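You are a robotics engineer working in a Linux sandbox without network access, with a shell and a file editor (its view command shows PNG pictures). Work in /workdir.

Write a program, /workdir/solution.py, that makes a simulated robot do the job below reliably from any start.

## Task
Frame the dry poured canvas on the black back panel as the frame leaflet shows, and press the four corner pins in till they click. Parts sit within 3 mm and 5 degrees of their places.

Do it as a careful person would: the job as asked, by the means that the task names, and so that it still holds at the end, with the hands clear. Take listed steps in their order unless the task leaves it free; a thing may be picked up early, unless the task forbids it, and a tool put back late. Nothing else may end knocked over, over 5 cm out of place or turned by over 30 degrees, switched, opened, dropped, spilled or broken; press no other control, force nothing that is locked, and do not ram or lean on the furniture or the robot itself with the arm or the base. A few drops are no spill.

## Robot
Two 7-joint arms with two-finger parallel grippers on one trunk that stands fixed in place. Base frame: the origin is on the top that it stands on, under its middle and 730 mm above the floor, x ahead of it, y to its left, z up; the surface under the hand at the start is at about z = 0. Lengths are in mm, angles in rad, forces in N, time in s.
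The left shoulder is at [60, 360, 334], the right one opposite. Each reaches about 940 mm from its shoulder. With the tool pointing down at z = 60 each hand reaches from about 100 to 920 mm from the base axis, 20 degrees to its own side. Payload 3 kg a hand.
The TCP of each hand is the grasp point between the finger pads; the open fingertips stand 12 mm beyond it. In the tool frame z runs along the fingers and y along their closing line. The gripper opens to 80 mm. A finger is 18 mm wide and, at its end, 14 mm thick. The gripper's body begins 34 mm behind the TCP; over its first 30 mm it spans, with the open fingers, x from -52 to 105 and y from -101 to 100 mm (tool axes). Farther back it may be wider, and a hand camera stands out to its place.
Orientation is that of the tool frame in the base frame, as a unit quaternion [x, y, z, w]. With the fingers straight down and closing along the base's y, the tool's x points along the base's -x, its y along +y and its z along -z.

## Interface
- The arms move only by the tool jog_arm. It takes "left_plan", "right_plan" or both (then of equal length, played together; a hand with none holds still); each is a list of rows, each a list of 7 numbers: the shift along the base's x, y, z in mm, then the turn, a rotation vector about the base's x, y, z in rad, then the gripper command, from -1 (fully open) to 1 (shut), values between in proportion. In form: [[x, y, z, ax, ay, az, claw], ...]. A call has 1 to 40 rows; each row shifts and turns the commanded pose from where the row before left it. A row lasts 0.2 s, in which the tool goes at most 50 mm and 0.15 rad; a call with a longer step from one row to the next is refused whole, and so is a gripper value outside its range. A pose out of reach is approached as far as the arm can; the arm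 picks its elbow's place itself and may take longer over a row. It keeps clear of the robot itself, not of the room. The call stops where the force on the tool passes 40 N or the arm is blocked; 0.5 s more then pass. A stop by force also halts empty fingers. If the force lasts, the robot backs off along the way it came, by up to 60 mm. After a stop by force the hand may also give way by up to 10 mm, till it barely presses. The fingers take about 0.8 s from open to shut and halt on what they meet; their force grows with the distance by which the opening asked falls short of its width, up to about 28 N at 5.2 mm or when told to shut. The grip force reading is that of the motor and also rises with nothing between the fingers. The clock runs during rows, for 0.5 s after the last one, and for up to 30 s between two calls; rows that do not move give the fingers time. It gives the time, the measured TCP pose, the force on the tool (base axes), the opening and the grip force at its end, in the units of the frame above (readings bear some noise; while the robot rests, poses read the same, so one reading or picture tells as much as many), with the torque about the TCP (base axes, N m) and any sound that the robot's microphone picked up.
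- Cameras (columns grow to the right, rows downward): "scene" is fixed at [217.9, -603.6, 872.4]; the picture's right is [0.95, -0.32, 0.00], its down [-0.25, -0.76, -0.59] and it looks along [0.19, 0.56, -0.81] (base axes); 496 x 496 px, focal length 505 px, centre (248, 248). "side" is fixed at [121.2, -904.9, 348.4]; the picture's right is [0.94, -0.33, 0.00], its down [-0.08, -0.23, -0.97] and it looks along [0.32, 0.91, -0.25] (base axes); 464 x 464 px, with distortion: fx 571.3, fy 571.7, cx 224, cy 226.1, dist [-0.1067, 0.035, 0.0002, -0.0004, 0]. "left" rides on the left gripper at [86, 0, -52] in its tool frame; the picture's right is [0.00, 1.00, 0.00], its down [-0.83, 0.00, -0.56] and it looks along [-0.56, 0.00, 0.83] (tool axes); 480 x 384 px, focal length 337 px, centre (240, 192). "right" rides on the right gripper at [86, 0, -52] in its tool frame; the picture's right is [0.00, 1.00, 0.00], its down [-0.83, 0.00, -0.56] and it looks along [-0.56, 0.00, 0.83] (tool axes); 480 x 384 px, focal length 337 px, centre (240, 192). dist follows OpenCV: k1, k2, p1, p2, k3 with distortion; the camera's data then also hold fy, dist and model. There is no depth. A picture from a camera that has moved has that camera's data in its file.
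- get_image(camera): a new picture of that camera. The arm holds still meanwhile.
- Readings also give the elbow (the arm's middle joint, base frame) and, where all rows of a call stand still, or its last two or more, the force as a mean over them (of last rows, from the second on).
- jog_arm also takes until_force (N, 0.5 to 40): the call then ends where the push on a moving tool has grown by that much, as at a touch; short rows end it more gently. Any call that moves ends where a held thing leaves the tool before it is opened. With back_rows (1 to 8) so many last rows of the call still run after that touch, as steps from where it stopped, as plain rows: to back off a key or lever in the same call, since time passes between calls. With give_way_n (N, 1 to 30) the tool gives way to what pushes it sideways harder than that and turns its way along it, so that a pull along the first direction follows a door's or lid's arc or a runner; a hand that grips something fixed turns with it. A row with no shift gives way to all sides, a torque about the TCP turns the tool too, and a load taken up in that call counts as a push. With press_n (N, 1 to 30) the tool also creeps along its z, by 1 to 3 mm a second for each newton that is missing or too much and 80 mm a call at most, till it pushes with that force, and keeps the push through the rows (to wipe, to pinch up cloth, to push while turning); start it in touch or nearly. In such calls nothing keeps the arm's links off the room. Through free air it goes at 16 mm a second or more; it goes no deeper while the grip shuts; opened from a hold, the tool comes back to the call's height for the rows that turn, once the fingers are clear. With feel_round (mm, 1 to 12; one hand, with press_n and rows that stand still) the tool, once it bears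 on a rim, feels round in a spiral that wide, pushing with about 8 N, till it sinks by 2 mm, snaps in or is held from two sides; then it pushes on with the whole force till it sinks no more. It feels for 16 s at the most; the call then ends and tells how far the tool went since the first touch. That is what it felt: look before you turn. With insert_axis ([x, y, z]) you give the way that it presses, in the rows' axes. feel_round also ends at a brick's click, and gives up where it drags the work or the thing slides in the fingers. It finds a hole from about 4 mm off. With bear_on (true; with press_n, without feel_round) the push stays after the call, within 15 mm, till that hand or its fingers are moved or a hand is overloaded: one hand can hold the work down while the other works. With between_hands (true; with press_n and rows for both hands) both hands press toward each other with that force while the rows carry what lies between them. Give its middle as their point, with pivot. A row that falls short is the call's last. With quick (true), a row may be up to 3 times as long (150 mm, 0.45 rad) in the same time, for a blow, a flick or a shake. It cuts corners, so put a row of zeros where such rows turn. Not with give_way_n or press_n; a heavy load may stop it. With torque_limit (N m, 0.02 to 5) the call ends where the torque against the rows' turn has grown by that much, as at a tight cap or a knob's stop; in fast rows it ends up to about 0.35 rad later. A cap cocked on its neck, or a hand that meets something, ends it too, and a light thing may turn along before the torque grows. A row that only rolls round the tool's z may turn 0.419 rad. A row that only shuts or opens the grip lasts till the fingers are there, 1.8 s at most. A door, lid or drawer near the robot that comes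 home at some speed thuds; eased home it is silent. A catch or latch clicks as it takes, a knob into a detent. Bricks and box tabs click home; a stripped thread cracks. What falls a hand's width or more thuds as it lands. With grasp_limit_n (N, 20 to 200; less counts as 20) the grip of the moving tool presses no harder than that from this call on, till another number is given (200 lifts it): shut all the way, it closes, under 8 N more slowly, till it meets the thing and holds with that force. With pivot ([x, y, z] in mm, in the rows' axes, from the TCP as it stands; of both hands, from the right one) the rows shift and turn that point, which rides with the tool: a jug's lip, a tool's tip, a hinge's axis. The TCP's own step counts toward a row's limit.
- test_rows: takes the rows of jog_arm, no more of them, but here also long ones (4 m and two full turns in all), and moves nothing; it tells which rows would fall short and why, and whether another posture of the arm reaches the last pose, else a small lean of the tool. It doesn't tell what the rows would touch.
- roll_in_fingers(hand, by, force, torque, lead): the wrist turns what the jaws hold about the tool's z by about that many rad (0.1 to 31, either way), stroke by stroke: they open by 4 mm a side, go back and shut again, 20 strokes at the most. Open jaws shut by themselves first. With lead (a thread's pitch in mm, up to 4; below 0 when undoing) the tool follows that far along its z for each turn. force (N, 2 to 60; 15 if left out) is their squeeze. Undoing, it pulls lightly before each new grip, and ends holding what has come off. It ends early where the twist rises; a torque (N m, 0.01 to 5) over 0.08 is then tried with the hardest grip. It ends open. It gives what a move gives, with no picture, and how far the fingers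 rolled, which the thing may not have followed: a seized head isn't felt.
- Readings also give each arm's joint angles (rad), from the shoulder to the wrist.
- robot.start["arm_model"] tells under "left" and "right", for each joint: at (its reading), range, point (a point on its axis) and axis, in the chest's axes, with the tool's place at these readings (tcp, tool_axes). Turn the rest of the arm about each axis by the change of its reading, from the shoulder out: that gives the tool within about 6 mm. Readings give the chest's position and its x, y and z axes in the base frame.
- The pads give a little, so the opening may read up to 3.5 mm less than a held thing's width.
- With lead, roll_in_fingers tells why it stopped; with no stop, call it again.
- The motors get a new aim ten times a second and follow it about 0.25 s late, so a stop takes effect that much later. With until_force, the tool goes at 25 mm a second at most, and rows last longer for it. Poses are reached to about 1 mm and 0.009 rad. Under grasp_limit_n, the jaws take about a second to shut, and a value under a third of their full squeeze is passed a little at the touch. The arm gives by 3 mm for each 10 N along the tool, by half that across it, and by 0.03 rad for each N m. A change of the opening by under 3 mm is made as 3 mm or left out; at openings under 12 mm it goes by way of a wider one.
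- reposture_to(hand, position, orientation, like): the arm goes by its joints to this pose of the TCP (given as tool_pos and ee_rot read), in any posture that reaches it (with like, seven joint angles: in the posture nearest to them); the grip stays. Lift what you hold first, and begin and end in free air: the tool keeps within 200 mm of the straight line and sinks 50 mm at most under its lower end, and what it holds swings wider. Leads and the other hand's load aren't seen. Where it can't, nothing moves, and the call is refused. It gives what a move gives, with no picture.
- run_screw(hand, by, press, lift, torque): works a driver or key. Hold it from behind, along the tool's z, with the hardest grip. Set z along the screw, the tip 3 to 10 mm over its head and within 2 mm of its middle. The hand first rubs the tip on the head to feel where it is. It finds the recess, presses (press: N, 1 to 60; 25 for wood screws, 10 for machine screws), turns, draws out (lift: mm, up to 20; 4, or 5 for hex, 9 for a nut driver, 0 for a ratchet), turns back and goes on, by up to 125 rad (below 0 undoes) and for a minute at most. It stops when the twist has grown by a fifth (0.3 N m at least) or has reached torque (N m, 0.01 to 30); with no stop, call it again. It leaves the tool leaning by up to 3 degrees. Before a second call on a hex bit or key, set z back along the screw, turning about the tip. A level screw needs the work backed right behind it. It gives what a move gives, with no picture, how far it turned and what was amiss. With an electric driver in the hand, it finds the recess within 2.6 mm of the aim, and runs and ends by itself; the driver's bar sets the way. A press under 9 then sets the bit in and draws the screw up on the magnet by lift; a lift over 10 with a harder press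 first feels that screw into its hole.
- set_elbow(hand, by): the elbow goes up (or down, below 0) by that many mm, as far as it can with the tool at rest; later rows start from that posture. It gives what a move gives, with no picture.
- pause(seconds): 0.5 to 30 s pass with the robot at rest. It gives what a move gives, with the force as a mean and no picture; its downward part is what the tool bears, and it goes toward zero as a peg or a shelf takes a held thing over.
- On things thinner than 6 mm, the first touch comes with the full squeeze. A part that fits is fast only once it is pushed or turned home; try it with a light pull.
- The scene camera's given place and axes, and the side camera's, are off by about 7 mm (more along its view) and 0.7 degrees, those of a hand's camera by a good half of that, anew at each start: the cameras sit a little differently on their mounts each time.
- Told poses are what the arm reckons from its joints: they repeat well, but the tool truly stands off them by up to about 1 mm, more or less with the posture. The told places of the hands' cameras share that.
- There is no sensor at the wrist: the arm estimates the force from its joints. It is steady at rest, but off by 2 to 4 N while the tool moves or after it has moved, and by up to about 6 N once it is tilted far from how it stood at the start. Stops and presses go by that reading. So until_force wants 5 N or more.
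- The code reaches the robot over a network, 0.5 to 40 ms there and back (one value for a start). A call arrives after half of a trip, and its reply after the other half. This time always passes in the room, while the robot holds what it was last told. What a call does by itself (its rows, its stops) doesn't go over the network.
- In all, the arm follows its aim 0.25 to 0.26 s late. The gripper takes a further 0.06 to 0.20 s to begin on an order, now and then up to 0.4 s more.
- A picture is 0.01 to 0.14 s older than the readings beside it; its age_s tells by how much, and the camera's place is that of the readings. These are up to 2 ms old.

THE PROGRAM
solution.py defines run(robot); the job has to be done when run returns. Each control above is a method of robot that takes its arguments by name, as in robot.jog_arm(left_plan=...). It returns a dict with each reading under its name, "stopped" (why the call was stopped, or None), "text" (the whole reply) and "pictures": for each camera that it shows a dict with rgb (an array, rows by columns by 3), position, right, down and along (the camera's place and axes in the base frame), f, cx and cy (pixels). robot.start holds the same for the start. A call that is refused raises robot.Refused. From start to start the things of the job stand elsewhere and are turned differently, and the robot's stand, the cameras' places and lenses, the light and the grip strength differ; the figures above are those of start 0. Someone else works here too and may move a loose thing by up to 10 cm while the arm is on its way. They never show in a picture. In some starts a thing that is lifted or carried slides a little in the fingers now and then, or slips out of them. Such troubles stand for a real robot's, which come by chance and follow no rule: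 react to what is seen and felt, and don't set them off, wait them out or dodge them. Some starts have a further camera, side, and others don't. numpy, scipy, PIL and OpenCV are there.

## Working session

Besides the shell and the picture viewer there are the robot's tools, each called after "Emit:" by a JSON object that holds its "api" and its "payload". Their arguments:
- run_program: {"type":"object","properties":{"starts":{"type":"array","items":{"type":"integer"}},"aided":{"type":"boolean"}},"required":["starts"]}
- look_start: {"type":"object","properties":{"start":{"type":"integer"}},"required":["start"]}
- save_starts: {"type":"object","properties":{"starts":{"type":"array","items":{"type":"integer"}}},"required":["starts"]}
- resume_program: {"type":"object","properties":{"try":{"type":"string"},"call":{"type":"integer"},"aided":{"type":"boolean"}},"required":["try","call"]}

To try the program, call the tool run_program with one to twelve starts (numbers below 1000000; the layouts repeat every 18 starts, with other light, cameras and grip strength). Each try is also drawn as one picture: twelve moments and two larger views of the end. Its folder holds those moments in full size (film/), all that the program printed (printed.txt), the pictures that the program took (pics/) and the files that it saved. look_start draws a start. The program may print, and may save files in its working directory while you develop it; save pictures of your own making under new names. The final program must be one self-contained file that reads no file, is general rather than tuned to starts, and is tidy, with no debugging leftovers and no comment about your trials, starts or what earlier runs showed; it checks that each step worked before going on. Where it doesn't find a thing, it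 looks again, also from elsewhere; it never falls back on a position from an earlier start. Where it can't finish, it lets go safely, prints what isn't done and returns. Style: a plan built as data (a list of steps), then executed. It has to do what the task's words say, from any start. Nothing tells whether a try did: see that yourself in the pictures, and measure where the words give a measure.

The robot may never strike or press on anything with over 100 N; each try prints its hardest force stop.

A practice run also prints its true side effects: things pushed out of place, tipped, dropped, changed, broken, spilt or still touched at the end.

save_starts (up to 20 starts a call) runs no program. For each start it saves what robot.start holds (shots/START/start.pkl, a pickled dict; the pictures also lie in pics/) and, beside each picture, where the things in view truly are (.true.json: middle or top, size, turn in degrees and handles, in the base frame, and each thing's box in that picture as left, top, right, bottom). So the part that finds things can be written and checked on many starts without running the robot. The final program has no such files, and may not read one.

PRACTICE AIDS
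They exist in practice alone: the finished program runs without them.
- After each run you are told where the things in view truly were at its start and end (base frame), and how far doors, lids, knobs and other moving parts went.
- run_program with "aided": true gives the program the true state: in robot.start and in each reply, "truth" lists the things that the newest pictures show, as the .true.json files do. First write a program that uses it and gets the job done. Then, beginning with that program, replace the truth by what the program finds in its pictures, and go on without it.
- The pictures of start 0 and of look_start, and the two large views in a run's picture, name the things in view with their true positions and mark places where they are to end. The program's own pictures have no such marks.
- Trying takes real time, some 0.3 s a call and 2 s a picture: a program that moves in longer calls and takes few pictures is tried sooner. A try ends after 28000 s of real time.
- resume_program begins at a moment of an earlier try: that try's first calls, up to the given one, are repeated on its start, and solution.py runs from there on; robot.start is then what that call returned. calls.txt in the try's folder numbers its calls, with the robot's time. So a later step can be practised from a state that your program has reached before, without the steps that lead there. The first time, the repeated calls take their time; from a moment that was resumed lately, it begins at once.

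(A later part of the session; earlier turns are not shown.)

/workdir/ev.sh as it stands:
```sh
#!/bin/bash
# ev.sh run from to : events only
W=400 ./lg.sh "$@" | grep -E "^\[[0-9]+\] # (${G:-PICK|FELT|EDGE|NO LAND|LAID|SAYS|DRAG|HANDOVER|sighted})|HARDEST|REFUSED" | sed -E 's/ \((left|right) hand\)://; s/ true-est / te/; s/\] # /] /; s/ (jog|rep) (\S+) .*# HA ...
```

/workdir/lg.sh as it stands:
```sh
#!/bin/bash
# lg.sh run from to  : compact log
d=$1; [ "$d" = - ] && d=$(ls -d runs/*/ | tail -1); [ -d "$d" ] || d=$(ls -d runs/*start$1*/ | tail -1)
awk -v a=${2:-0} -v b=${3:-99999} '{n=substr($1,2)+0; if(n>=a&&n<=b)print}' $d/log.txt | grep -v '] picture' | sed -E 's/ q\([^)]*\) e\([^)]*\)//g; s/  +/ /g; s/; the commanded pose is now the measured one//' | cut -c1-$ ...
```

Emit:
{"api": "run_program", "payload": {"starts": [432,434,436,438,440,442,444,446], "aided": true}}

```text
start 432: the program ran to its end; ended at 1595 s after 1141 calls; force stops 1, the hardest at 40 N; side effects: none; picture: runs/048_start432/film.png
truly, at the start (base frame, mm): canvas spacer middle [195.0, -199.0, 13.0], turned 92.0 degrees; canvas spacer middle [284.0, -343.0, 25.0], turned 58.0 degrees; dry poured canvas middle [413.0, -332.0, 51.0], turned -90.0 degrees; lower frame rail middle [274.0, 75.0, 29.0], turned -3.0 degrees; upper frame rail middle [493.0, 4.0, 29.0], turned -88.0 degrees; lower frame rail middle [301.0, 228.0, 29.0], turned -8.0 degrees; upper frame rail middle [353.0, 287.0, 29.0], turned 0.0 degrees; corner pin middle [416.0, -170.0, 17.0], turned 110.0 degrees; corner pin middle [476.0, -137.0, 17.0], turned 29.0 degrees; corner pin middle [198.0, -11.0, 13.0], turned -163.0 degrees; frame leaflet middle [631.0, -71.0, 133.0], turned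 -88.0 degrees; folded purple paint shirt middle [339.0, -557.0, 31.0], turned -89.0 degrees; folded teal paint shirt middle [338.0, -565.0, 10.0], turned -91.0 degrees; back panel middle [353.0, -52.0, 21.0], turned -90.0 degrees; framing board middle [353.0, -52.0, 28.0], turned -90.0 degrees
truly, at the end (base frame, mm): canvas spacer middle [315.0, -53.0, 34.0], turned 91.0 degrees; canvas spacer middle [392.0, -52.0, 34.0], turned 91.0 degrees; dry poured canvas middle [354.0, -53.0, 46.0], turned -89.0 degrees; lower frame rail middle [263.0, -54.0, 38.0], turned 91.0 degrees; upper frame rail middle [355.0, -142.0, 38.0], turned 1.0 degrees; lower frame rail middle [443.0, -50.0, 38.0], turned -89.0 degrees; upper frame rail middle [352.0, 38.0, 38.0], turned 1.0 degrees; corner pin middle [262.0, 36.0, 40.0], turned 31.0 degrees; corner pin middle [265.0, -144.0, 40.0], turned -90.0 degrees; corner pin middle [445.0, -141.0, 40.0], turned -60.0 degrees; corner pin middle [442.0, 39.0, 40.0], turned -166.0 degrees
The canvas is framed.

start 434: the program ran to its end; ended at 1646 s after 1183 calls; force stops 1, the hardest at 40 N; side effects: none; picture: runs/048_start434/film.png
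truly, at the start (base frame, mm): canvas spacer middle [294.0, -271.0, 25.0], turned 1.0 degrees; canvas spacer middle [141.0, -98.0, 21.0], turned -112.0 degrees; dry poured canvas middle [363.0, -182.0, 51.0], turned -90.0 degrees; lower frame rail middle [261.0, 281.0, 29.0], turned 180.0 degrees; upper frame rail middle [303.0, 321.0, 29.0], turned 0.0 degrees; lower frame rail middle [303.0, 379.0, 29.0], turned 0.0 degrees; upper frame rail middle [366.0, 441.0, 29.0], turned 12.0 degrees; corner pin middle [444.0, 74.0, 18.0], turned 29.0 degrees; corner pin middle [456.0, 0.0, 13.0], turned 25.0 degrees; corner pin middle [445.0, 45.0, 16.0], turned 20.0 degrees; corner pin middle [151.0, -244.0, 13.0], turned -172.0 degrees; frame leaflet middle [597.0, 98.0, 133.0], turned -90.0 degrees; back panel middle [303.0, 98.0, 21.0], turned -90.0 degrees; framing board middle [303.0, 98.0, 28.0], turned -90.0 degrees; folded purple paint shirt middle [289.0, -407.0, 31.0], turned -89.0 degrees
truly, at the end (base frame, mm): canvas spacer middle [341.0, 98.0, 34.0], turned -89.0 degrees; canvas spacer middle [264.0, 97.0, 34.0], turned 91.0 degrees; dry poured canvas middle [303.0, 97.0, 46.0], turned -88.0 degrees; lower frame rail middle [393.0, 99.0, 38.0], turned -89.0 degrees; upper frame rail middle [301.0, 187.0, 38.0], turned 1.0 degrees; lower frame rail middle [212.0, 96.0, 38.0], turned -89.0 degrees; upper frame rail middle [304.0, 7.0, 38.0], turned -179.0 degrees; corner pin middle [394.0, 9.0, 40.0], turned -60.0 degrees; corner pin middle [214.0, 6.0, 39.0], turned -61.0 degrees; corner pin middle [391.0, 189.0, 40.0], turned -45.0 degrees; corner pin middle [211.0, 186.0, 40.0], turned 44.0 degrees
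The canvas is framed.

start 436: the program ran to its end; ended at 1736 s after 1247 calls; force stops 0; side effects: none; picture: runs/048_start436/film.png
truly, at the start (base frame, mm): canvas spacer middle [293.0, -332.0, 25.0], turned -90.0 degrees; canvas spacer middle [194.0, -296.0, 21.0], turned -71.0 degrees; dry poured canvas middle [413.0, -332.0, 51.0], turned -90.0 degrees; lower frame rail middle [191.0, -58.0, 26.0], turned 69.0 degrees; upper frame rail middle [311.0, 135.0, 29.0], turned 0.0 degrees; lower frame rail middle [353.0, 229.0, 29.0], turned 0.0 degrees; upper frame rail middle [353.0, 287.0, 29.0], turned 0.0 degrees; corner pin middle [535.0, -84.0, 5.0], turned -164.0 degrees; corner pin middle [358.0, -175.0, 21.0], turned -139.0 degrees; corner pin middle [353.0, 84.0, 17.0], turned 6.0 degrees; corner pin middle [233.0, -180.0, 17.0], turned 160.0 degrees; frame leaflet middle [645.0, -55.0, 133.0], turned -89.0 degrees; folded purple paint shirt middle [339.0, -557.0, 31.0], turned -89.0 degrees; back panel middle [353.0, -52.0, 21.0], turned -90.0 degrees; framing board middle [353.0, -52.0, 28.0], turned -90.0 degrees
truly, at the end (base frame, mm): canvas spacer middle [392.0, -52.0, 34.0], turned -89.0 degrees; canvas spacer middle [314.0, -53.0, 34.0], turned -89.0 degrees; dry poured canvas middle [353.0, -53.0, 46.0], turned -89.0 degrees; lower frame rail middle [263.0, -54.0, 38.0], turned 91.0 degrees; upper frame rail middle [354.0, -142.0, 38.0], turned 1.0 degrees; lower frame rail middle [443.0, -51.0, 38.0], turned 91.0 degrees; upper frame rail middle [351.0, 38.0, 38.0], turned 1.0 degrees; corner pin middle [265.0, -144.0, 39.0], turned -1.0 degrees; corner pin middle [261.0, 36.0, 40.0], turned -15.0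 degrees; corner pin middle [444.0, -141.0, 40.0], turned -60.0 degrees; corner pin middle [441.0, 39.0, 40.0], turned 15.0 degrees
The canvas is framed.

start 438: the program ran to its end; ended at 2154 s after 1479 calls; force stops 0; side effects: none; picture: runs/048_start438/film.png
truly, at the start (base frame, mm): canvas spacer middle [292.0, -374.0, 25.0], turned -4.0 degrees; canvas spacer middle [172.0, -308.0, 25.0], turned 93.0 degrees; dry poured canvas middle [363.0, -282.0, 51.0], turned -90.0 degrees; lower frame rail middle [303.0, 163.0, 29.0], turned 0.0 degrees; upper frame rail middle [303.0, 221.0, 29.0], turned 0.0 degrees; lower frame rail middle [303.0, 279.0, 29.0], turned 0.0 degrees; upper frame rail middle [352.0, 332.0, 29.0], turned 6.0 degrees; corner pin middle [415.0, -169.0, 17.0], turned -27.0 degrees; corner pin middle [237.0, -181.0, 17.0], turned 65.0 degrees; corner pin middle [179.0, -165.0, 17.0], turned 120.0 degrees; corner pin middle [346.0, 135.0, 17.0], turned 110.0 degrees; frame leaflet middle [573.0, 20.0, 133.0], turned -92.0 degrees; folded purple paint shirt middle [289.0, -507.0, 31.0], turned -89.0 degrees; folded teal paint shirt middle [288.0, -515.0, 10.0], turned -91.0 degrees
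truly, at the end (base frame, mm): canvas spacer middle [342.0, -1.0, 34.0], turned 90.0 degrees; canvas spacer middle [264.0, -2.0, 34.0], turned 90.0 degrees; dry poured canvas middle [304.0, -2.0, 46.0], turned -89.0 degrees; lower frame rail middle [394.0, -1.0, 38.0], turned 91.0 degrees; upper frame rail middle [304.0, -92.0, 38.0], turned 0.0 degrees; lower frame rail middle [213.0, -2.0, 38.0], turned -89.0 degrees; upper frame rail middle [303.0, 88.0, 38.0], turned 0.0 degrees; corner pin middle [393.0, 89.0, 40.0], turned 76.0 degrees; corner pin middle [214.0, -92.0, 40.0], turned -62.0 degrees; corner pin middle [394.0, -91.0, 39.0], turned -73.0 degrees; corner pin middle [213.0, 88.0, 40.0], turned 135.0 degrees
The canvas is framed.

start 440: the program ran to its end; ended at 1611 s after 1263 calls; force stops 0; side effects: none; picture: runs/048_start440/film.png
truly, at the start (base frame, mm): canvas spacer middle [177.0, -216.0, 10.0], turned 96.0 degrees; canvas spacer middle [238.0, -232.0, 25.0], turned -90.0 degrees; dry poured canvas middle [413.0, -232.0, 51.0], turned -90.0 degrees; lower frame rail middle [353.0, 213.0, 29.0], turned 0.0 degrees; upper frame rail middle [353.0, 271.0, 29.0], turned 0.0 degrees; lower frame rail middle [421.0, 322.0, 29.0], turned 3.0 degrees; upper frame rail middle [332.0, 387.0, 29.0], turned -4.0 degrees; corner pin middle [203.0, 177.0, 13.0], turned -39.0 degrees; corner pin middle [234.0, 29.0, 17.0], turned -21.0 degrees; corner pin middle [157.0, -124.0, 5.0], turned -136.0 degrees; corner pin middle [196.0, -27.0, 12.0], turned 150.0 degrees; frame leaflet middle [637.0, 8.0, 133.0], turned -90.0 degrees; yellow paint shirt middle [369.0, 571.0, 36.0], its own corners (two of the hem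, then the upper outer ends) [[373.0, 492.0, 5.0], [365.0, 564.0, 5.0], [467.0, 620.0, 5.0], [292.0, 516.0, 5.0]], the middle of its top edge [392.0, 655.0, 9.0], 20% lying open; laundry tray middle [378.0, 568.0, 25.0], turned 0.0 degrees; framing board middle [353.0, 48.0, 28.0], turned -90.0 degrees; back panel middle [353.0, 48.0, 21.0], turned -90.0 degrees
truly, at the end (base frame, mm): canvas spacer middle [313.0, 48.0, 34.0], turned 90.0 degrees; canvas spacer middle [391.0, 47.0, 34.0], turned -90.0 degrees; dry poured canvas middle [353.0, 47.0, 46.0], turned -90.0 degrees; lower frame rail middle [262.0, 48.0, 38.0], turned -90.0 degrees; upper frame rail middle [352.0, -42.0, 38.0], turned 180.0 degrees; lower frame rail middle [442.0, 47.0, 38.0], turned 90.0 degrees; upper frame rail middle [353.0, 138.0, 38.0], turned 0.0 degrees; corner pin middle [262.0, -42.0, 40.0], turned -60.0 degrees; corner pin middle [262.0, 138.0, 40.0], turned 32.0 degrees; corner pin middle [442.0, -42.0, 40.0], turned -180.0 degrees; corner pin middle [442.0, 138.0, 40.0], turned 60.0 degrees
The canvas is framed.

start 442: the program ran to its end; ended at 2262 s after 1588 calls; force stops 0; side effects: none; picture: runs/048_start442/film.png
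truly, at the start (base frame, mm): canvas spacer middle [243.0, -182.0, 25.0], turned -90.0 degrees; canvas spacer middle [164.0, -152.0, 25.0], turned 65.0 degrees; dry poured canvas middle [363.0, -182.0, 51.0], turned -90.0 degrees; lower frame rail middle [303.0, 263.0, 29.0], turned 0.0 degrees; upper frame rail middle [303.0, 321.0, 29.0], turned 0.0 degrees; lower frame rail middle [303.0, 379.0, 29.0], turned 0.0 degrees; upper frame rail middle [303.0, 437.0, 29.0], turned 0.0 degrees; corner pin middle [290.0, -37.0, 17.0], turned -57.0 degrees; corner pin middle [182.0, -276.0, 16.0], turned -9.0 degrees; corner pin middle [446.0, 155.0, 17.0], turned 45.0 degrees; corner pin middle [463.0, 176.0, 5.0], turned -16.0 degrees; frame leaflet middle [592.0, 105.0, 133.0], turned -93.0 degrees
truly, at the end (base frame, mm): canvas spacer middle [341.0, 98.0, 34.0], turned 90.0 degrees; canvas spacer middle [264.0, 97.0, 34.0], turned 90.0 degrees; dry poured canvas middle [301.0, 97.0, 46.0], turned -90.0 degrees; lower frame rail middle [212.0, 97.0, 38.0], turned -89.0 degrees; upper frame rail middle [303.0, 8.0, 38.0], turned 1.0 degrees; lower frame rail middle [393.0, 99.0, 38.0], turned 91.0 degrees; upper frame rail middle [302.0, 188.0, 38.0], turned 1.0 degrees; corner pin middle [392.0, 189.0, 39.0], turned 94.0 degrees; corner pin middle [393.0, 9.0, 40.0], turned 60.0 degrees; corner pin middle [213.0, 7.0, 39.0], turned -89.0 degrees; corner pin middle [478.0, 204.0, 6.0], turned 107.0 degrees; frame leaflet middle [592.0, 105.0, 133.0], turned -93.0 degrees; back panel middle [302.0, 98.0, 21.0], turned -89.0 degrees; framing board middle [303.0, 98.0, 28.0], turned -90.0 degrees; yellow paint shirt middle [319.0, 621.0, 36.0], its own corners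 (two of the hem, then the upper outer ends) [[323.0, 542.0, 5.0], [315.0, 614.0, 5.0], [417.0, 670.0, 5.0], [242.0, 566.0, 5.0]], the middle of its top edge [342.0, 705.0, 9.0], 20% lying open; laundry tray middle [328.0, 618.0, 25.0], turned 0.0 degrees
dev: too many troubles

start 444: the program ran to its end; ended at 1626 s after 1203 calls; force stops 0; side effects: none; picture: runs/048_start444/film.png
truly, at the start (base frame, mm): canvas spacer middle [525.0, -186.0, 10.0], turned 87.0 degrees; canvas spacer middle [192.0, -160.0, 21.0], turned 73.0 degrees; dry poured canvas middle [413.0, -182.0, 51.0], turned -90.0 degrees; lower frame rail middle [298.0, 254.0, 29.0], turned 17.0 degrees; upper frame rail middle [353.0, 321.0, 29.0], turned 0.0 degrees; lower frame rail middle [353.0, 379.0, 29.0], turned 0.0 degrees; upper frame rail middle [290.0, 448.0, 29.0], turned -169.0 degrees; corner pin middle [276.0, -279.0, 17.0], turned -104.0 degrees; corner pin middle [511.0, 37.0, 12.0], turned 28.0 degrees; frame leaflet middle [650.0, 74.0, 133.0], turned -91.0 degrees; back panel middle [353.0, 98.0, 21.0], turned -90.0 degrees; framing board middle [353.0, 98.0, 28.0], turned -90.0 degrees; yellow paint shirt middle [369.0, 621.0, 36.0], its own corners (two of the hem, then the upper outer ends) [[373.0, 542.0, 5.0], [365.0, 614.0, 5.0], [467.0, 670.0, 5.0], [292.0, 566.0, 5.0]], the middle of its top edge [392.0, 705.0, 9.0], 20% lying open; laundry tray middle [378.0, 618.0, 25.0], turned 0.0 degrees
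truly, at the end (base frame, mm): canvas spacer middle [391.0, 99.0, 34.0], turned -89.0 degrees; canvas spacer middle [313.0, 99.0, 34.0], turned 90.0 degrees; dry poured canvas middle [353.0, 99.0, 46.0], turned -89.0 degrees; lower frame rail middle [442.0, 99.0, 38.0], turned 90.0 degrees; upper frame rail middle [352.0, 8.0, 38.0], turned 180.0 degrees; lower frame rail middle [262.0, 99.0, 38.0], turned -90.0 degrees; upper frame rail middle [352.0, 189.0, 38.0], turned -180.0 degrees; corner pin middle [262.0, 9.0, 40.0], turned -90.0 degrees; corner pin middle [262.0, 189.0, 40.0], turned -90.0 degrees; corner pin middle [442.0, 189.0, 40.0], turned -68.0 degrees
The canvas is framed.

start 446: the program ran to its end; ended at 1207 s after 907 calls; force stops 0; side effects: none; picture: runs/048_start446/film.png
truly, at the start (base frame, mm): canvas spacer middle [293.0, -232.0, 25.0], turned -90.0 degrees; canvas spacer middle [238.0, -232.0, 25.0], turned -90.0 degrees; dry poured canvas middle [413.0, -232.0, 51.0], turned -90.0 degrees; lower frame rail middle [353.0, 213.0, 29.0], turned 0.0 degrees; upper frame rail middle [353.0, 271.0, 29.0], turned 0.0 degrees; lower frame rail middle [353.0, 329.0, 29.0], turned 0.0 degrees; upper frame rail middle [335.0, 393.0, 29.0], turned -170.0 degrees; corner pin middle [504.0, 83.0, 12.0], turned 0.0 degrees; corner pin middle [288.0, -78.0, 17.0], turned 10.0 degrees; corner pin middle [498.0, 35.0, 15.0], turned 53.0 degrees; frame leaflet middle [651.0, 20.0, 133.0], turned -90.0 degrees; framing board middle [353.0, 48.0, 28.0], turned -90.0 degrees; back panel middle [353.0, 48.0, 21.0], turned -90.0 degrees; yellow paint shirt middle [369.0, 571.0, 36.0], its own corners (two of the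 hem, then the upper outer ends) [[373.0, 492.0, 5.0], [365.0, 564.0, 5.0], [467.0, 620.0, 5.0], [292.0, 516.0, 5.0]], the middle of its top edge [392.0, 655.0, 9.0], 20% lying open; laundry tray middle [378.0, 568.0, 25.0], turned 0.0 degrees
truly, at the end (base frame, mm): canvas spacer middle [391.0, 48.0, 34.0], turned -89.0 degrees; canvas spacer middle [314.0, 48.0, 34.0], turned -89.0 degrees; dry poured canvas middle [353.0, 48.0, 46.0], turned -89.0 degrees; lower frame rail middle [263.0, 47.0, 38.0], turned -89.0 degrees; upper frame rail middle [351.0, 138.0, 38.0], turned 1.0 degrees; lower frame rail middle [443.0, 49.0, 38.0], turned 91.0 degrees; upper frame rail middle [354.0, -42.0, 38.0], turned 1.0 degrees; corner pin middle [442.0, 139.0, 40.0], turned 58.0 degrees; corner pin middle [262.0, 137.0, 39.0], turned 39.0 degrees; corner pin middle [264.0, -43.0, 40.0], turned -60.0 degrees; corner pin middle [444.0, -41.0, 39.0], turned -45.0 degrees
The canvas is framed.
```

```bash
cd /workdir; for s in 432 434 436 438 440 444 446; do echo == $s; G='SAYS|DRAG (devdrop|slide)|NO LAND|END|FELT.*False|EDGE None|HANDOVER' W=130 ./ev.sh $s | grep -v 'dev drop' | grep -v REFUSED; done
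```

```text
== 432
[344] DRAG devdrop pin [ -48.4 -128. 70.6]
[398] DRAG devdrop pin [ -6.2 -133.8 92.4]
[480] DRAG devdrop lower rail [ 5.9 79.1 101.5]
[535] DRAG devdrop lower rail [-93.1 -0.3 87.7]
[675] DRAG slide drag upper rail [140.2 56.6 28.7] [-17. 42.] right [143. -15.4 42.8] z [ 0. 0. -1.] y [0. 1. 0.]
[684] SAYS Trying again: the right arm stopped short (stopped in row 5 the force on the tool passed its limit at 40 N (the reading
[714] DRAG slide drag upper rail [140. 57. 28.7] [-17. 42.] left [137.1 129. 42.7] z [ 0. -0. -1.] y [0.3 1. 0. ]
[749] DRAG slide drag upper rail [118.7 70.1 31.5] [ 7. 19.] right [127.4 17.8 44.2] z [ 0.3 -0.1 -1. ] y [0.3 1. 0. ]
[788] DRAG slide drag upper rail [117.2 69. 26.7] [25. 71.] left [117.9 19. 34.8] z [ 0. 0. -1.] y [0. 1. 0.]
[820] SAYS Trying again: the upper rail is not where it was.
[875] SAYS Trying again: the right arm stopped short (stopped in row 2 the held thing left the tool).
[1140] SAYS The canvas is framed.
[1140] END cpu 417 real 1775
== 434
[137] NO LANDING
[139] NO LANDING
[173] DRAG devdrop spacer [ -30.4 -181.2 93.1]
[311] SAYS Trying again: the pin has been moved.
[351] DRAG devdrop pin [142.6 -25.2 78.9]
[461] DRAG devdrop lower rail [ 4.3 280.8 96. ]
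[524] DRAG devdrop lower rail [ -74.6 -331.3 68.9]
[629] SAYS Trying again: the fingers met something beside the pin.
[683] SAYS Trying again: the left arm stopped short (stopped in row 3 the force on the tool passed its limit at 40 N (the readings
[1180] SAYS The canvas is framed.
[1180] END cpu 323 real 1599
== 436
[121] DRAG slide drag spacer [-159.9 -243.4 20.9] [ 1. 75.] left [-155.9 -278.2 38.2] z [-0.4 0. -0.9] y [-0. -1. 0.]
[128] SAYS Trying again: the spacer has been moved.
[170] DRAG slide drag spacer [-159.5 -243.4 20.7] [ 1. 75.] left [-144.6 -307.9 32.9] z [-0.6 -0.2 -0.8] y [-0.3 1. 0. ]
[201] SAYS Trying again: the spacer is not where it was.
[242] DRAG slide drag spacer [-178.2 -181.8 18.8] [-35. 66.] left [-185.3 -181.7 34.1] z [-0.6 0. -0.8] y [0. 1. 0.]
[289] DRAG devdrop spacer [ -97.3 -189.6 118.1]
[353] DRAG devdrop spacer [ -58.9 -129. 89.9]
[503] DRAG devdrop pin [-128.8 -128.6 67.6]
[566] DRAG devdrop pin [182.6 -35.5 51.2]
[852] SAYS Trying again: the left arm stopped short (stopped the held thing left the tool).
[911] HANDOVER True
[911] NO LANDING
[1247] SAYS The canvas is framed.
[1247] END cpu 374 real 1758
== 438
[98] DRAG devdrop spacer [ 16.5 -292. 111.9]
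[156] DRAG devdrop spacer [40.1 -0.3 66. ]
[231] DRAG slide drag spacer [-130.6 -306.2 24.1] [-3. 45.] left [-134.7 -247.8 28.4] z [-0. -0.4 -0.9] y [ 1. -0. 0.]
[286] DRAG devdrop spacer [-122.3 -302.2 70. ]
[337] DRAG slide drag spacer [-120.3 -301.9 23.9] [21. 72.] left [-132.8 -235.4 27.4] z [-0.3 0. -0.9] y [0. 1. 0.]
[439] FELT spacer False [7.6, 7.6, 7.6, 7.3, 8.5, 7.3, 8.6, 8.7, 7.6, 8.5, 8.7, 8.5, 8.6, 8.6, 8.7, 8.3] end [ 1.2 -4.9 8.3] depth
[510] FELT spacer False [7.6, 8.0, 7.8, 7.6, 8.1, 8.0, 8.0, 8.0, 7.5, 8.0, 8.1, 7.9, 8.1, 7.9, 7.8, 8.0] end [ 1.2 -5.9 8. ] depth
[512] SAYS Trying again: the spacer does not go into its seat.
[518] DRAG devdrop spacer [ 1.2 -216.5 114.2]
[613] HANDOVER True
[645] SAYS Trying again: the spacer is not where it was.
[679] SAYS Trying again: the spacer is not where it was.
[732] SAYS Trying again: the spacer is not where it was.
[1477] SAYS The canvas is framed.
[1477] END cpu 476 real 2069
== 440
[148] HANDOVER True
[247] DRAG devdrop pin [ -94.1 -119.1 85.4]
[381] DRAG devdrop pin [-53.1 102.1 58.2]
[565] DRAG devdrop upper rail [ 4.8 190.2 73.4]
[666] SAYS Trying again: the upper rail did not pass from hand to hand.
[696] DRAG devdrop upper rail [ 1.5 227.9 64.4]
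[756] SAYS Trying again: the upper rail did not pass from hand to hand.
[840] SAYS Trying again: the upper rail did not pass from hand to hand.
[922] HANDOVER True
[922] NO LANDING
[1262] SAYS The canvas is framed.
[1262] END cpu 287 real 1583
== 444
[125] DRAG slide drag spacer [ 171.6 -284.6 10.1] [ 22. -72.] right [ 160.1 -346.7 19.3] z [-0.2 0.1 -1. ] y [-0.5 -0.9 0. ]
[158] SAYS Trying again: the spacer is not where it was.
[191] DRAG slide drag spacer [ 171.2 -291.9 10.2] [ 20. -72.] right [ 161.8 -350.8 19.4] z [-0.1 0.2 -1. ] y [-0.9 -0.5 0. ]
[252] HANDOVER True
[386] DRAG slide shove pin [ -10.4 -131.3 17.6] [-157. -28.] right [ 18.7 -106.5 24.3] z [-0. 0.1 -1. ] y [-1. -0. 0.]
[432] DRAG slide shove pin [ 43.7 -126.3 17.4] [ 74. -13.] left [ -17.5 -119. 22.2] z [ 0. -0. -1.] y [1. 0. 0.]
[502] DRAG devdrop pin [117.7 -71. 76.1]
[600] DRAG devdrop pin [ 24.9 -220.3 77.4]
[660] DRAG devdrop pin [ 53.7 -190.3 70.9]
[853] DRAG devdrop upper rail [ 22.2 -32.9 102.3]
[1203] SAYS The canvas is framed.
[1203] END cpu 304 real 1583
== 446
[281] DRAG devdrop pin [121.1 174.4 83. ]
[725] DRAG devdrop pin [ -88.8 -165.7 90.4]
[816] DRAG devdrop pin [ 59.3 197.8 72.5]
[906] SAYS The canvas is framed.
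[906] END cpu 230 real 1267
```

```bash
cd /workdir; G='SAYS|DRAG|NO LAND|END|FELT.*False|EDGE None|PICK pin|LAID|sighted|WAIT' W=150 ./ev.sh 442 | grep -v REFUSED | head -90
```

```text
[68] sighted canvas 0.79 [ 60.2 -279.5 50.4] up 1.00
[68] sighted upper rail 0.95 [ 1. 223.5 28.3] up 1.00
[68] sighted upper rail 0.91 [ 1. 339.7 28.3] up 1.00
[68] sighted lower rail 0.89 [ 0.9 165.4 28.3] up 1.00
[68] sighted lower rail 0.88 [ 1. 281.6 28.5] up 1.00
[68] sighted spacer 0.88 [-139. -249.4 24.4] up 1.00
[68] sighted spacer 0.85 [ -60. -279.1 24.3] up 1.00
[68] sighted pin 0.89 [ -12.9 -134.5 17.5] up 0.11
[68] sighted pin 0.88 [-121.1 -373.9 15.7] up 0.26
[68] sighted pin 0.81 [142.8 57.6 17.1] up -0.45
[68] sighted pin 0.76 [160.2 78.3 5.9] up 0.15
[95] DRAG devdrop spacer [ 41.4 -49.8 112.7]
[97] SAYS Trying again: dev drop.
[119] sighted spacer 0.78 [ 65.8 -51.9 30.9] up -0.00
[275] WAIT None
[276] PICK pin [159.4 78.6 5.8] R5.6(l0E k0 d4.0)
[299] DRAG devdrop pin [144.7 128.7 64.1]
[301] SAYS Trying again: dev drop.
[323] WAIT None
[324] PICK pin [142.2 56.6 16.7] R6.5(l-33fs k0 d4.0)
[355] LAID [ -60.4 -325. 17.4]
[365] WAIT None
[366] PICK pin [ -12.4 -134.9 17.4] R7.3(l0E k10 d4.0)
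[399] LAID [ 120.5 -350.4 17.9]
[423] WAIT None
[424] DRAG sweep [-120.8 -374.9 16.1]
[427] DRAG stroke left way [83. 99.] ends [[271.0, -388.0, 107.0], [136.0, -274.0, 12.0]]
[459] SAYS Trying again: the left arm finds no way.
[465] DRAG devdrop lower rail [ 79.7 192.2 134.8]
[467] SAYS Trying again: dev drop.
[489] WAIT None
[491] DRAG sweep [-121. -374.6 16. ]
[494] DRAG stroke left way [83. 99.] ends [[271.0, -388.0, 107.0], [136.0, -274.0, 12.0]]
[509] SAYS Trying again: the fingers met something beside the lower rail.
[536] WAIT None
[537] DRAG sweep [-120.9 -374.9 15.8]
[540] DRAG stroke left way [83. 99.] ends [[271.0, -388.0, 107.0], [136.0, -275.0, 12.0]]
[555] SAYS Trying again: the fingers met something beside the lower rail.
[581] WAIT None
[582] DRAG sweep [-120.9 -374.8 15.5]
[585] DRAG stroke left way [83. 99.] ends [[271.0, -388.0, 107.0], [136.0, -274.0, 12.0]]
[602] SAYS Trying again: the fingers met something beside the lower rail.
[629] WAIT None
[631] DRAG sweep [-121.1 -374.8 15.5]
[634] DRAG stroke left way [83. 98.] ends [[271.0, -387.0, 107.0], [136.0, -274.0, 12.0]]
[651] SAYS Trying again: the fingers met something beside the lower rail.
[678] WAIT None
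[679] DRAG sweep [-120.7 -374.8 15.8]
[685] DRAG stroke right way [52. -0.] ends [[149.0, -119.0, 26.0], [149.0, -319.0, 12.0]]
[701] SAYS Trying again: the fingers met something beside the lower rail.
[727] WAIT None
[728] DRAG sweep [-121. -374.8 15.8]
[735] DRAG stroke right way [52. -0.] ends [[149.0, -119.0, 26.0], [149.0, -319.0, 12.0]]
[751] SAYS Trying again: the fingers met something beside the lower rail.
[779] WAIT None
[780] DRAG sweep [-120.7 -375. 15.9]
[783] DRAG stroke left way [52. -0.] ends [[149.0, -120.0, 26.0], [149.0, -319.0, 12.0]]
[800] SAYS Trying again: the fingers met something beside the lower rail.
[826] WAIT None
[827] DRAG sweep [-120.9 -374.7 15.5]
[830] DRAG stroke left way [52. -0.] ends [[149.0, -119.0, 26.0], [149.0, -319.0, 12.0]]
[847] SAYS Trying again: the fingers met something beside the lower rail.
[874] WAIT None
[876] DRAG sweep [-120.9 -374.7 15.5]
[882] DRAG stroke right way [52. -0.] ends [[149.0, -119.0, 26.0], [149.0, -319.0, 12.0]]
[900] SAYS Trying again: the fingers met something beside the lower rail.
[928] WAIT None
[929] DRAG sweep [-120.9 -375.1 15.8]
[932] DRAG stroke left way [52. -9.] ends [[176.0, -108.0, 26.0], [141.0, -304.0, 12.0]]
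[949] SAYS Trying again: the fingers met something beside the lower rail.
[976] WAIT None
[977] DRAG sweep [-120.7 -374.6 15.6]
[977] DRAG swept False
[979] DRAG slide shove pin [-120.7 -374.6 15.6] [29. 34.] left [-141.6 -372.2 23.4] z [-0.3 -0.3 -0.9] y [ 0.8 -0.6 0. ]
[998] sighted pin 0.85 [ -96.9 -346.3 17.2] up 0.12
[998] sighted pin 0.83 [ -63.5 -325.3 17. ] up 0.12
[1025] WAIT None
[1026] PICK pin [ -64.3 -324.8 17.6] R5.4(l-33fs k0 d4.0)
[1050] DRAG devdrop pin [ -64.1 -325. 66. ]
[1052] SAYS Trying again: dev drop.
[1074] sighted pin 0.85 [ -64.4 -323.8 17.8] up 0.12
[1075] WAIT pin [ -97.6 -346.3 17.4] R2.0(l52 k0 d0.1)
[1082] sighted pin 0.91 [ -64.2 -323.7 17.9] up 0.11
[1094] sighted lower rail 0.82 [ 80.3 189.5 29. ] up 1.00
[1094] sighted pin 0.91 [175.5 106.2 6. ] up 0.13
[1106] WAIT None
[1107] PICK pin [ -64.4 -324.1 17.7] R5.4(l-33fs k0 d4.0)
[1137] LAID [ -59.9 -325.3 16.9]
[1150] WAIT None
[1150] DRAG sweep [175.2 106.9 5.5]
```

```bash
cd /workdir; G='SAYS|DRAG|NO LAND|END|FELT.*False|EDGE None|PICK|LAID|sighted|WAIT' W=130 ./ev.sh 442 1150 2000 | grep -v REFUSED | head -40; W=200 ./lg.sh 442 440 460 | cut -c1-210
```

```text
[1150] WAIT None
[1150] DRAG sweep [175.2 106.9 5.5]
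[1150] DRAG swept False
[1150] DRAG no shove
[1150] DRAG pin [175.2 106.9 5.5] [array([ -9., -18.])]
[1150] SAYS Trying again: there is no way to take the pin.
[1160] PICK lower rail [ 80.6 190.3 28.5] L1.6(o-38/p10 k0 d0.3)
[1203] PICK lower rail [ 1. 165.2 28.3] L2.6(o20/p-18 k0 d1.3)
[1253] PICK upper rail [ -0.1 223.4 28.9] R1.7(o-27/p-10 k0 d0.3)
[1301] PICK upper rail [ 0.7 339.8 28.2] L2.3(o56/p-10 k0 d0.5)
[1351] PICK pin [ -97.6 -345.9 17.8] R1.9(l52 k0 d0.2)
[1393] PICK pin [ 118.9 -349. 17. ] L4.3(l32 k10 d1.2)
[1443] PICK pin [ -59.9 -325.6 17.4] R5.5(l-33fs k0 d4.0)
[1471] LAID [ 89.8 249.9 17.1]
[1487] PICK pin [ 90.8 250.3 16.4] L2.8(l39 k0 d0.3)
[1532] DRAG sweep [175.6 106.7 6. ]
[1532] DRAG swept False
[1532] DRAG no shove
[1532] DRAG pin [175.6 106.7 6. ] [array([ -9., -18.])]
[1532] SAYS Trying again: there is no way to take the pin.
[1560] DRAG sweep [175.7 106.8 5.6]
[1560] DRAG swept False
[1560] DRAG no shove
[1560] DRAG pin [175.7 106.8 5.6] [array([ -9., -18.])]
[1560] SAYS Trying again: there is no way to take the pin.
[1583] DRAG sweep [175.7 106.7 6.2]
[1583] DRAG swept False
[1583] DRAG no shove
[1583] DRAG pin [175.7 106.7 6.2] [array([ -9., -18.])]
[1583] SAYS Trying again: there is no way to take the pin.
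[1583] END cpu 633 real 2165
[440] rep free_pins/free_one/sweep/make_stroke/take/pass_to/pass_to/swing t=590 L0 p(381.2 379.7 80.4) F(-0.7 -0.3 -0.6) w35.7 
[441] jog free_pins/free_one/sweep/make_stroke/take/pass_to/pass_to t=591 L1 p(381.1 379.9 80.3) F(-0.9 -0.7 -1.0) w35.7 
[442] # last_look lower rail 0.85 [-1.5 -0.4 -0. -0. -0. -0.1] true-est [ 0.6 -0.1 -0. ] tilt 0
[443] jog free_pins/free_one/sweep/make_stroke/take t=592 L3 p(379.8 378.7 64.1) F(-2.0 0.3 -1.1) w35.7 
[444] jog free_pins/free_one/sweep/make_stroke/take/touch {'until_force': 8} t=594 L6 p(379.6 379.0 45.9) F(-0.2 -0.2 1.2) w35.7 
[445] jog free_pins/free_one/sweep/make_stroke/take/set_gap t=595 L3 p(379.7 379.0 45.9) F(0.0 -0.3 1.2) w19.7 
[446] jog free_pins/free_one/sweep/make_stroke/take/touch {'until_force': 18} t=596 L4 p(379.1 378.9 58.4) F(-0.1 1.4 -4.2) w19.7 
[447] jog free_pins/free_one/sweep/make_stroke/take t=598 L4 p(379.2 378.5 83.6) F(-0.8 1.1 -1.7) w19.7 
[448] # look_at_load lower rail 0.83 [-0. 0.1 -0.4 0.8 -0.3 -0.1] true-est [ 1.1 0.3 -0.3] tilt 0
[449] jog free_pins/free_one/sweep/make_stroke/pass_to/pass_to t=599 L4 p(379.3 378.7 133.3) F(-1.5 -0.5 -2.8) w19.7 
[450] rep free_pins/free_one/sweep/make_stroke/pass_to/pass_to/swing t=602 L0 p(480.3 68.5 189.7) F(0.3 -0.6 -1.0) w19.7 
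[451] rep free_pins/free_one/sweep/make_stroke/pass_to/pass_to/swing t=604 L0 p(269.7 -266.4 275.4) F(-0.9 -0.5 -1.1) w19.7 
[452] jog free_pins/free_one/sweep/make_stroke/pass_to/pass_to t=605 L1 p(270.5 -267.3 276.0) F(0.5 -0.4 -0.5) w19.7 
[452] reposture_to free_pins/free_one/sweep/make_stroke/pass_to/pass_to/swing REFUSED it found no way there; nothing moved [ 270. -387. 155.] [1.2 1.1 0.1 0.8 0.1 1.5 0.6]
[453] test free_pins/free_one/sweep/make_stroke/pass_to/pass_to/swing/verdict left hand would fall short: row 6 (row 6: the arm is stretched; short by 24.0 mm and 0.017 rad; no clear posture reaches t
[454] jog free_pins/free_one/sweep/make_stroke/pass_to/pass_to t=606 L1 p(270.5 -267.2 275.9) F(0.5 -0.3 -0.5) w19.7 
[454] reposture_to free_pins/free_one/sweep/make_stroke/pass_to/pass_to/swing REFUSED it found no way there; nothing moved [ 270. -387. 155.] [1.2 1.1 0.1 0.8 0.1 1.5 0.6]
[455] test free_pins/free_one/sweep/make_stroke/pass_to/pass_to/swing/verdict left hand would fall short: row 6 (row 6: the arm is stretched; short by 24.0 mm and 0.017 rad; no clear posture reaches t
[456] jog free_pins/free_one/sweep/make_stroke/pass_to/pass_to t=607 L1 p(270.5 -267.2 275.9) F(0.5 -0.4 -0.4) w19.7 
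[456] reposture_to free_pins/free_one/sweep/make_stroke/pass_to/pass_to/swing REFUSED it found no way there; nothing moved [ 270. -387. 155.] [1.2 1.1 0.1 0.8 0.1 1.5 0.6]
[457] test free_pins/free_one/sweep/make_stroke/pass_to/pass_to/swing/verdict left hand would fall short: row 6 (row 6: the arm is stretched; short by 24.0 mm and 0.017 rad; no clear posture reaches t
[458] jog free_pins/free_one/sweep/make_stroke/pass_to/pass_to t=608 L1 p(270.5 -267.2 275.9) F(0.6 -0.4 -0.4) w19.7 
[458] reposture_to free_pins/free_one/sweep/make_stroke/pass_to/pass_to/swing REFUSED it found no way there; nothing moved [ 270. -387. 155.] [1.2 1.1 0.1 0.8 0.1 1.5 0.6]
[459] test free_pins/free_one/sweep/make_stroke/pass_to/pass_to/swing/verdict left hand would fall short: row 6 (row 6: the arm is stretched; short by 24.0 mm and 0.017 rad; no clear posture reaches t
[459] # SAYS Trying again: the left arm finds no way.
[460] jog free_pins/recover t=609 L4 p(270.3 -267.2 295.4) F(-1.4 -0.2 -3.1) w19.7 
```

```bash
cd /workdir; W=230 ./lg.sh 432 676 685; W=230 ./lg.sh 434 668 684; W=200 ./lg.sh 440 650 667
```

```text
[676] jog drag/slide/set_gap t=898 R3 p(479.9 -400.8 599.4) F(-1.6 -1.5 -2.1) w0.0 
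[677] rep drag/slide/pass_to/pass_to/swing t=900 R0 p(599.8 -222.4 339.0) F(-1.0 -1.6 -1.4) w0.0 
[678] rep drag/slide/pass_to/pass_to/swing t=901 R0 p(496.3 -67.1 78.0) F(-0.7 -1.4 -1.8) w0.0 
[679] jog drag/slide/pass_to/pass_to t=902 R1 p(495.7 -66.2 77.8) F(-0.9 -0.6 -1.8) w0.0 
[680] # last_look upper rail 0.87 [-0.6 0.4 -0. 0. -0. 0. ] true-est [ 0.1 -0.7 0.3] tilt 0
[681] jog drag/slide t=903 R2 p(495.7 -67.0 69.1) F(-1.4 -0.8 -1.9) w0.0 
[682] jog drag/slide/touch {'until_force': 6} t=905 R10 p(496.2 -66.9 58.4) F(-3.1 -1.3 0.1) w0.0 stopped in row 10 (right hand): the force on the tool changed by as much as was asked; the commanded pose now lies on the row's line
[683] jog drag/slide t=906 R3 p(496.2 -66.9 58.4) F(-4.6 -2.3 4.9) w0.0 
[684] jog drag/slide/touch {'until_force': 15} t=908 R16 p(491.7 -58.3 58.5) F(-1.8 -1.5 -0.2) w0.0 stopped in row 5 (right hand): the force on the tool passed its limit at 40 N (the readings are from after the stop)
[684] # SAYS Trying again: the right arm stopped short (stopped in row 5 (right hand): the force on the tool passed its limit at 40 N (the readings are from after the stop)).
[685] jog recover/set_gap t=909 R3 p(491.7 -58.3 58.5) F(-1.8 -1.6 -0.6) w8.1 
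[668] # look_at_load pin 0.75 [ 0.1 0.3 -0. 0.2 0.2 -0. ] true-est [ 0.9 -0.4 -0.4] tilt 109
[669] test free_pins/free_one/lay_down/within_reach/reaches/verdict left hand would fall short: row 3 (row 3: the arm would meet the robot's body; short by 52.0 mm and 0.279 rad; another posture of the arm reaches the last pose)
[670] test free_pins/free_one/lay_down/within_reach/reaches/verdict left hand would fall short: row 3, 4 (row 3: the arm would meet the robot's body; short by 43.0 mm and 0.262 rad; another posture of the arm reaches the last pose
[671] test free_pins/free_one/lay_down/within_reach/reaches/verdict left hand would fall short: row 6 (row 6: the arm would meet the robot's body; short by 37.0 mm and 0.524 rad; another posture of the arm reaches the last pose)
[672] test free_pins/free_one/lay_down/within_reach/reaches/verdict every row is in reach
[673] test free_pins/free_one/lay_down/within_reach/reaches/verdict every row is in reach
[674] test free_pins/free_one/lay_down/within_reach/reaches/verdict left hand would fall short: row 4, 5, 6 (row 4: the arm would meet the robot's body; short by 50.0 mm and 0.401 rad; another posture of the arm reaches the last p
[675] test free_pins/free_one/lay_down/within_reach/reaches/verdict left hand would fall short: row 6 (row 6: joint 2, 7 at its end (1 is at the shoulder); short by 17.0 mm and 0.175 rad; another posture of the arm reaches the las
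[676] rep free_pins/free_one/lay_down/set_down/pass_to/pass_to/swing t=942 L0 p(447.2 75.2 185.5) F(-0.2 0.2 1.6) w4.6 
[677] jog free_pins/free_one/lay_down/set_down/pass_to/pass_to t=943 L1 p(447.5 75.0 185.3) F(-0.5 0.3 1.9) w4.6 
[678] rep free_pins/free_one/lay_down/set_down/pass_to/pass_to/swing t=949 L0 p(397.6 373.9 169.1) F(-0.5 -0.4 0.7) w4.6 
[679] jog free_pins/free_one/lay_down/set_down/pass_to/pass_to t=950 L1 p(396.8 374.0 169.1) F(-0.8 -0.2 0.9) w4.6 
[680] rep free_pins/free_one/lay_down/set_down/pass_to/pass_to/swing t=951 L0 p(398.5 373.7 52.5) F(0.4 -0.7 9.2) w4.6 
[681] jog free_pins/free_one/lay_down/set_down/pass_to/pass_to t=952 L1 p(398.2 373.9 50.3) F(2.6 -1.3 11.9) w4.6 
[682] # look_at_load pin 0.15 [0. 0. 0. 0. 0. 0.] true-est [0.7 0.4 5.3] tilt 54
[683] jog free_pins/free_one/lay_down/set_down t=953 L3 p(400.0 373.9 43.8) F(0.2 -0.3 2.5) w5.0 stopped in row 3 (left hand): the force on the tool passed its limit at 40 N (the readings are from after the stop)
[683] # SAYS Trying again: the left arm stopped short (stopped in row 3 (left hand): the force on the tool passed its limit at 40 N (the readings are from after the stop)).
[684] jog free_pins/recover t=954 L4 p(399.6 373.9 63.0) F(-0.5 -1.0 -0.7) w5.0 
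[650] jog take/set_gap t=819 L3 p(413.0 210.3 37.9) F(-1.2 -0.9 3.0) w33.7 
[651] jog take/touch {'until_force': 18} t=820 L4 p(413.0 210.1 49.4) F(-2.0 -0.9 1.3) w33.7 
[652] jog take t=822 L4 p(412.6 210.3 74.1) F(-1.6 -1.4 -0.2) w33.7 
[653] # look_at_load upper rail 0.89 [-0.1 0.4 -0.3 0.1 -0.2 -0.3] true-est [1.5 0. 0.8] tilt 90
[654] jog hand_over/pass_to/pass_to t=830 L2 p(413.1 209.9 99.3) F(-0.5 -2.2 -0.1) w33.7 
[655] rep hand_over/pass_to/pass_to/swing t=833 L0 p(409.4 98.1 181.7) F(0.1 -1.1 -0.2) w33.7 
[656] rep hand_over/pass_to/pass_to/swing t=836 L0 p(385.5 -22.5 312.0) F(-1.7 0.0 -1.3) w33.7 
[657] jog hand_over/pass_to/pass_to t=837 L1 p(384.5 -22.2 311.4) F(-1.2 -0.2 -0.5) w33.7 
[658] # look_at_load upper rail 0.56 [ 0.1 0.6 -0.6 0.5 -0.1 -1. ] true-est [0.9 3. 1. ] tilt 46
[659] jog hand_over/set_gap t=838 R3 p(480.8 -399.9 599.8) F(-0.4 1.7 0.6) w44.9 
[660] rep hand_over/pass_to/pass_to/swing t=841 R0 p(458.1 -168.8 338.6) F(0.8 -4.2 4.6) w44.9 
[661] jog hand_over/pass_to/pass_to t=842 R1 p(458.2 -168.3 339.2) F(1.5 -5.4 4.0) w44.9 
[662] jog hand_over {'until_force': 10} t=843 R32 p(457.6 -165.2 338.5) F(-1.3 -1.7 2.7) w44.9 stopped in row 3 (right hand): the force on the tool changed by as much as was asked; the commanded pose 
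[663] jog hand_over/set_gap t=844 R3 p(456.7 -165.6 339.2) F(-0.7 -2.9 4.1) w54.7 
[664] jog hand_over t=848 R17 p(484.8 -269.8 366.7) F(-2.0 1.5 2.9) w54.7 
[665] rep hand_over/park/pass_to/pass_to/swing t=852 R0 p(479.8 -399.7 599.7) F(-0.5 2.3 0.6) w54.7 
[666] jog hand_over/park/pass_to/pass_to t=852 R1 p(479.4 -400.7 599.5) F(1.1 2.9 1.3) w54.7 
[666] # SAYS Trying again: the upper rail did not pass from hand to hand.
[667] jog recover t=854 L4 p(383.0 -17.9 330.3) F(-0.5 -1.5 -1.7) w33.7 
```

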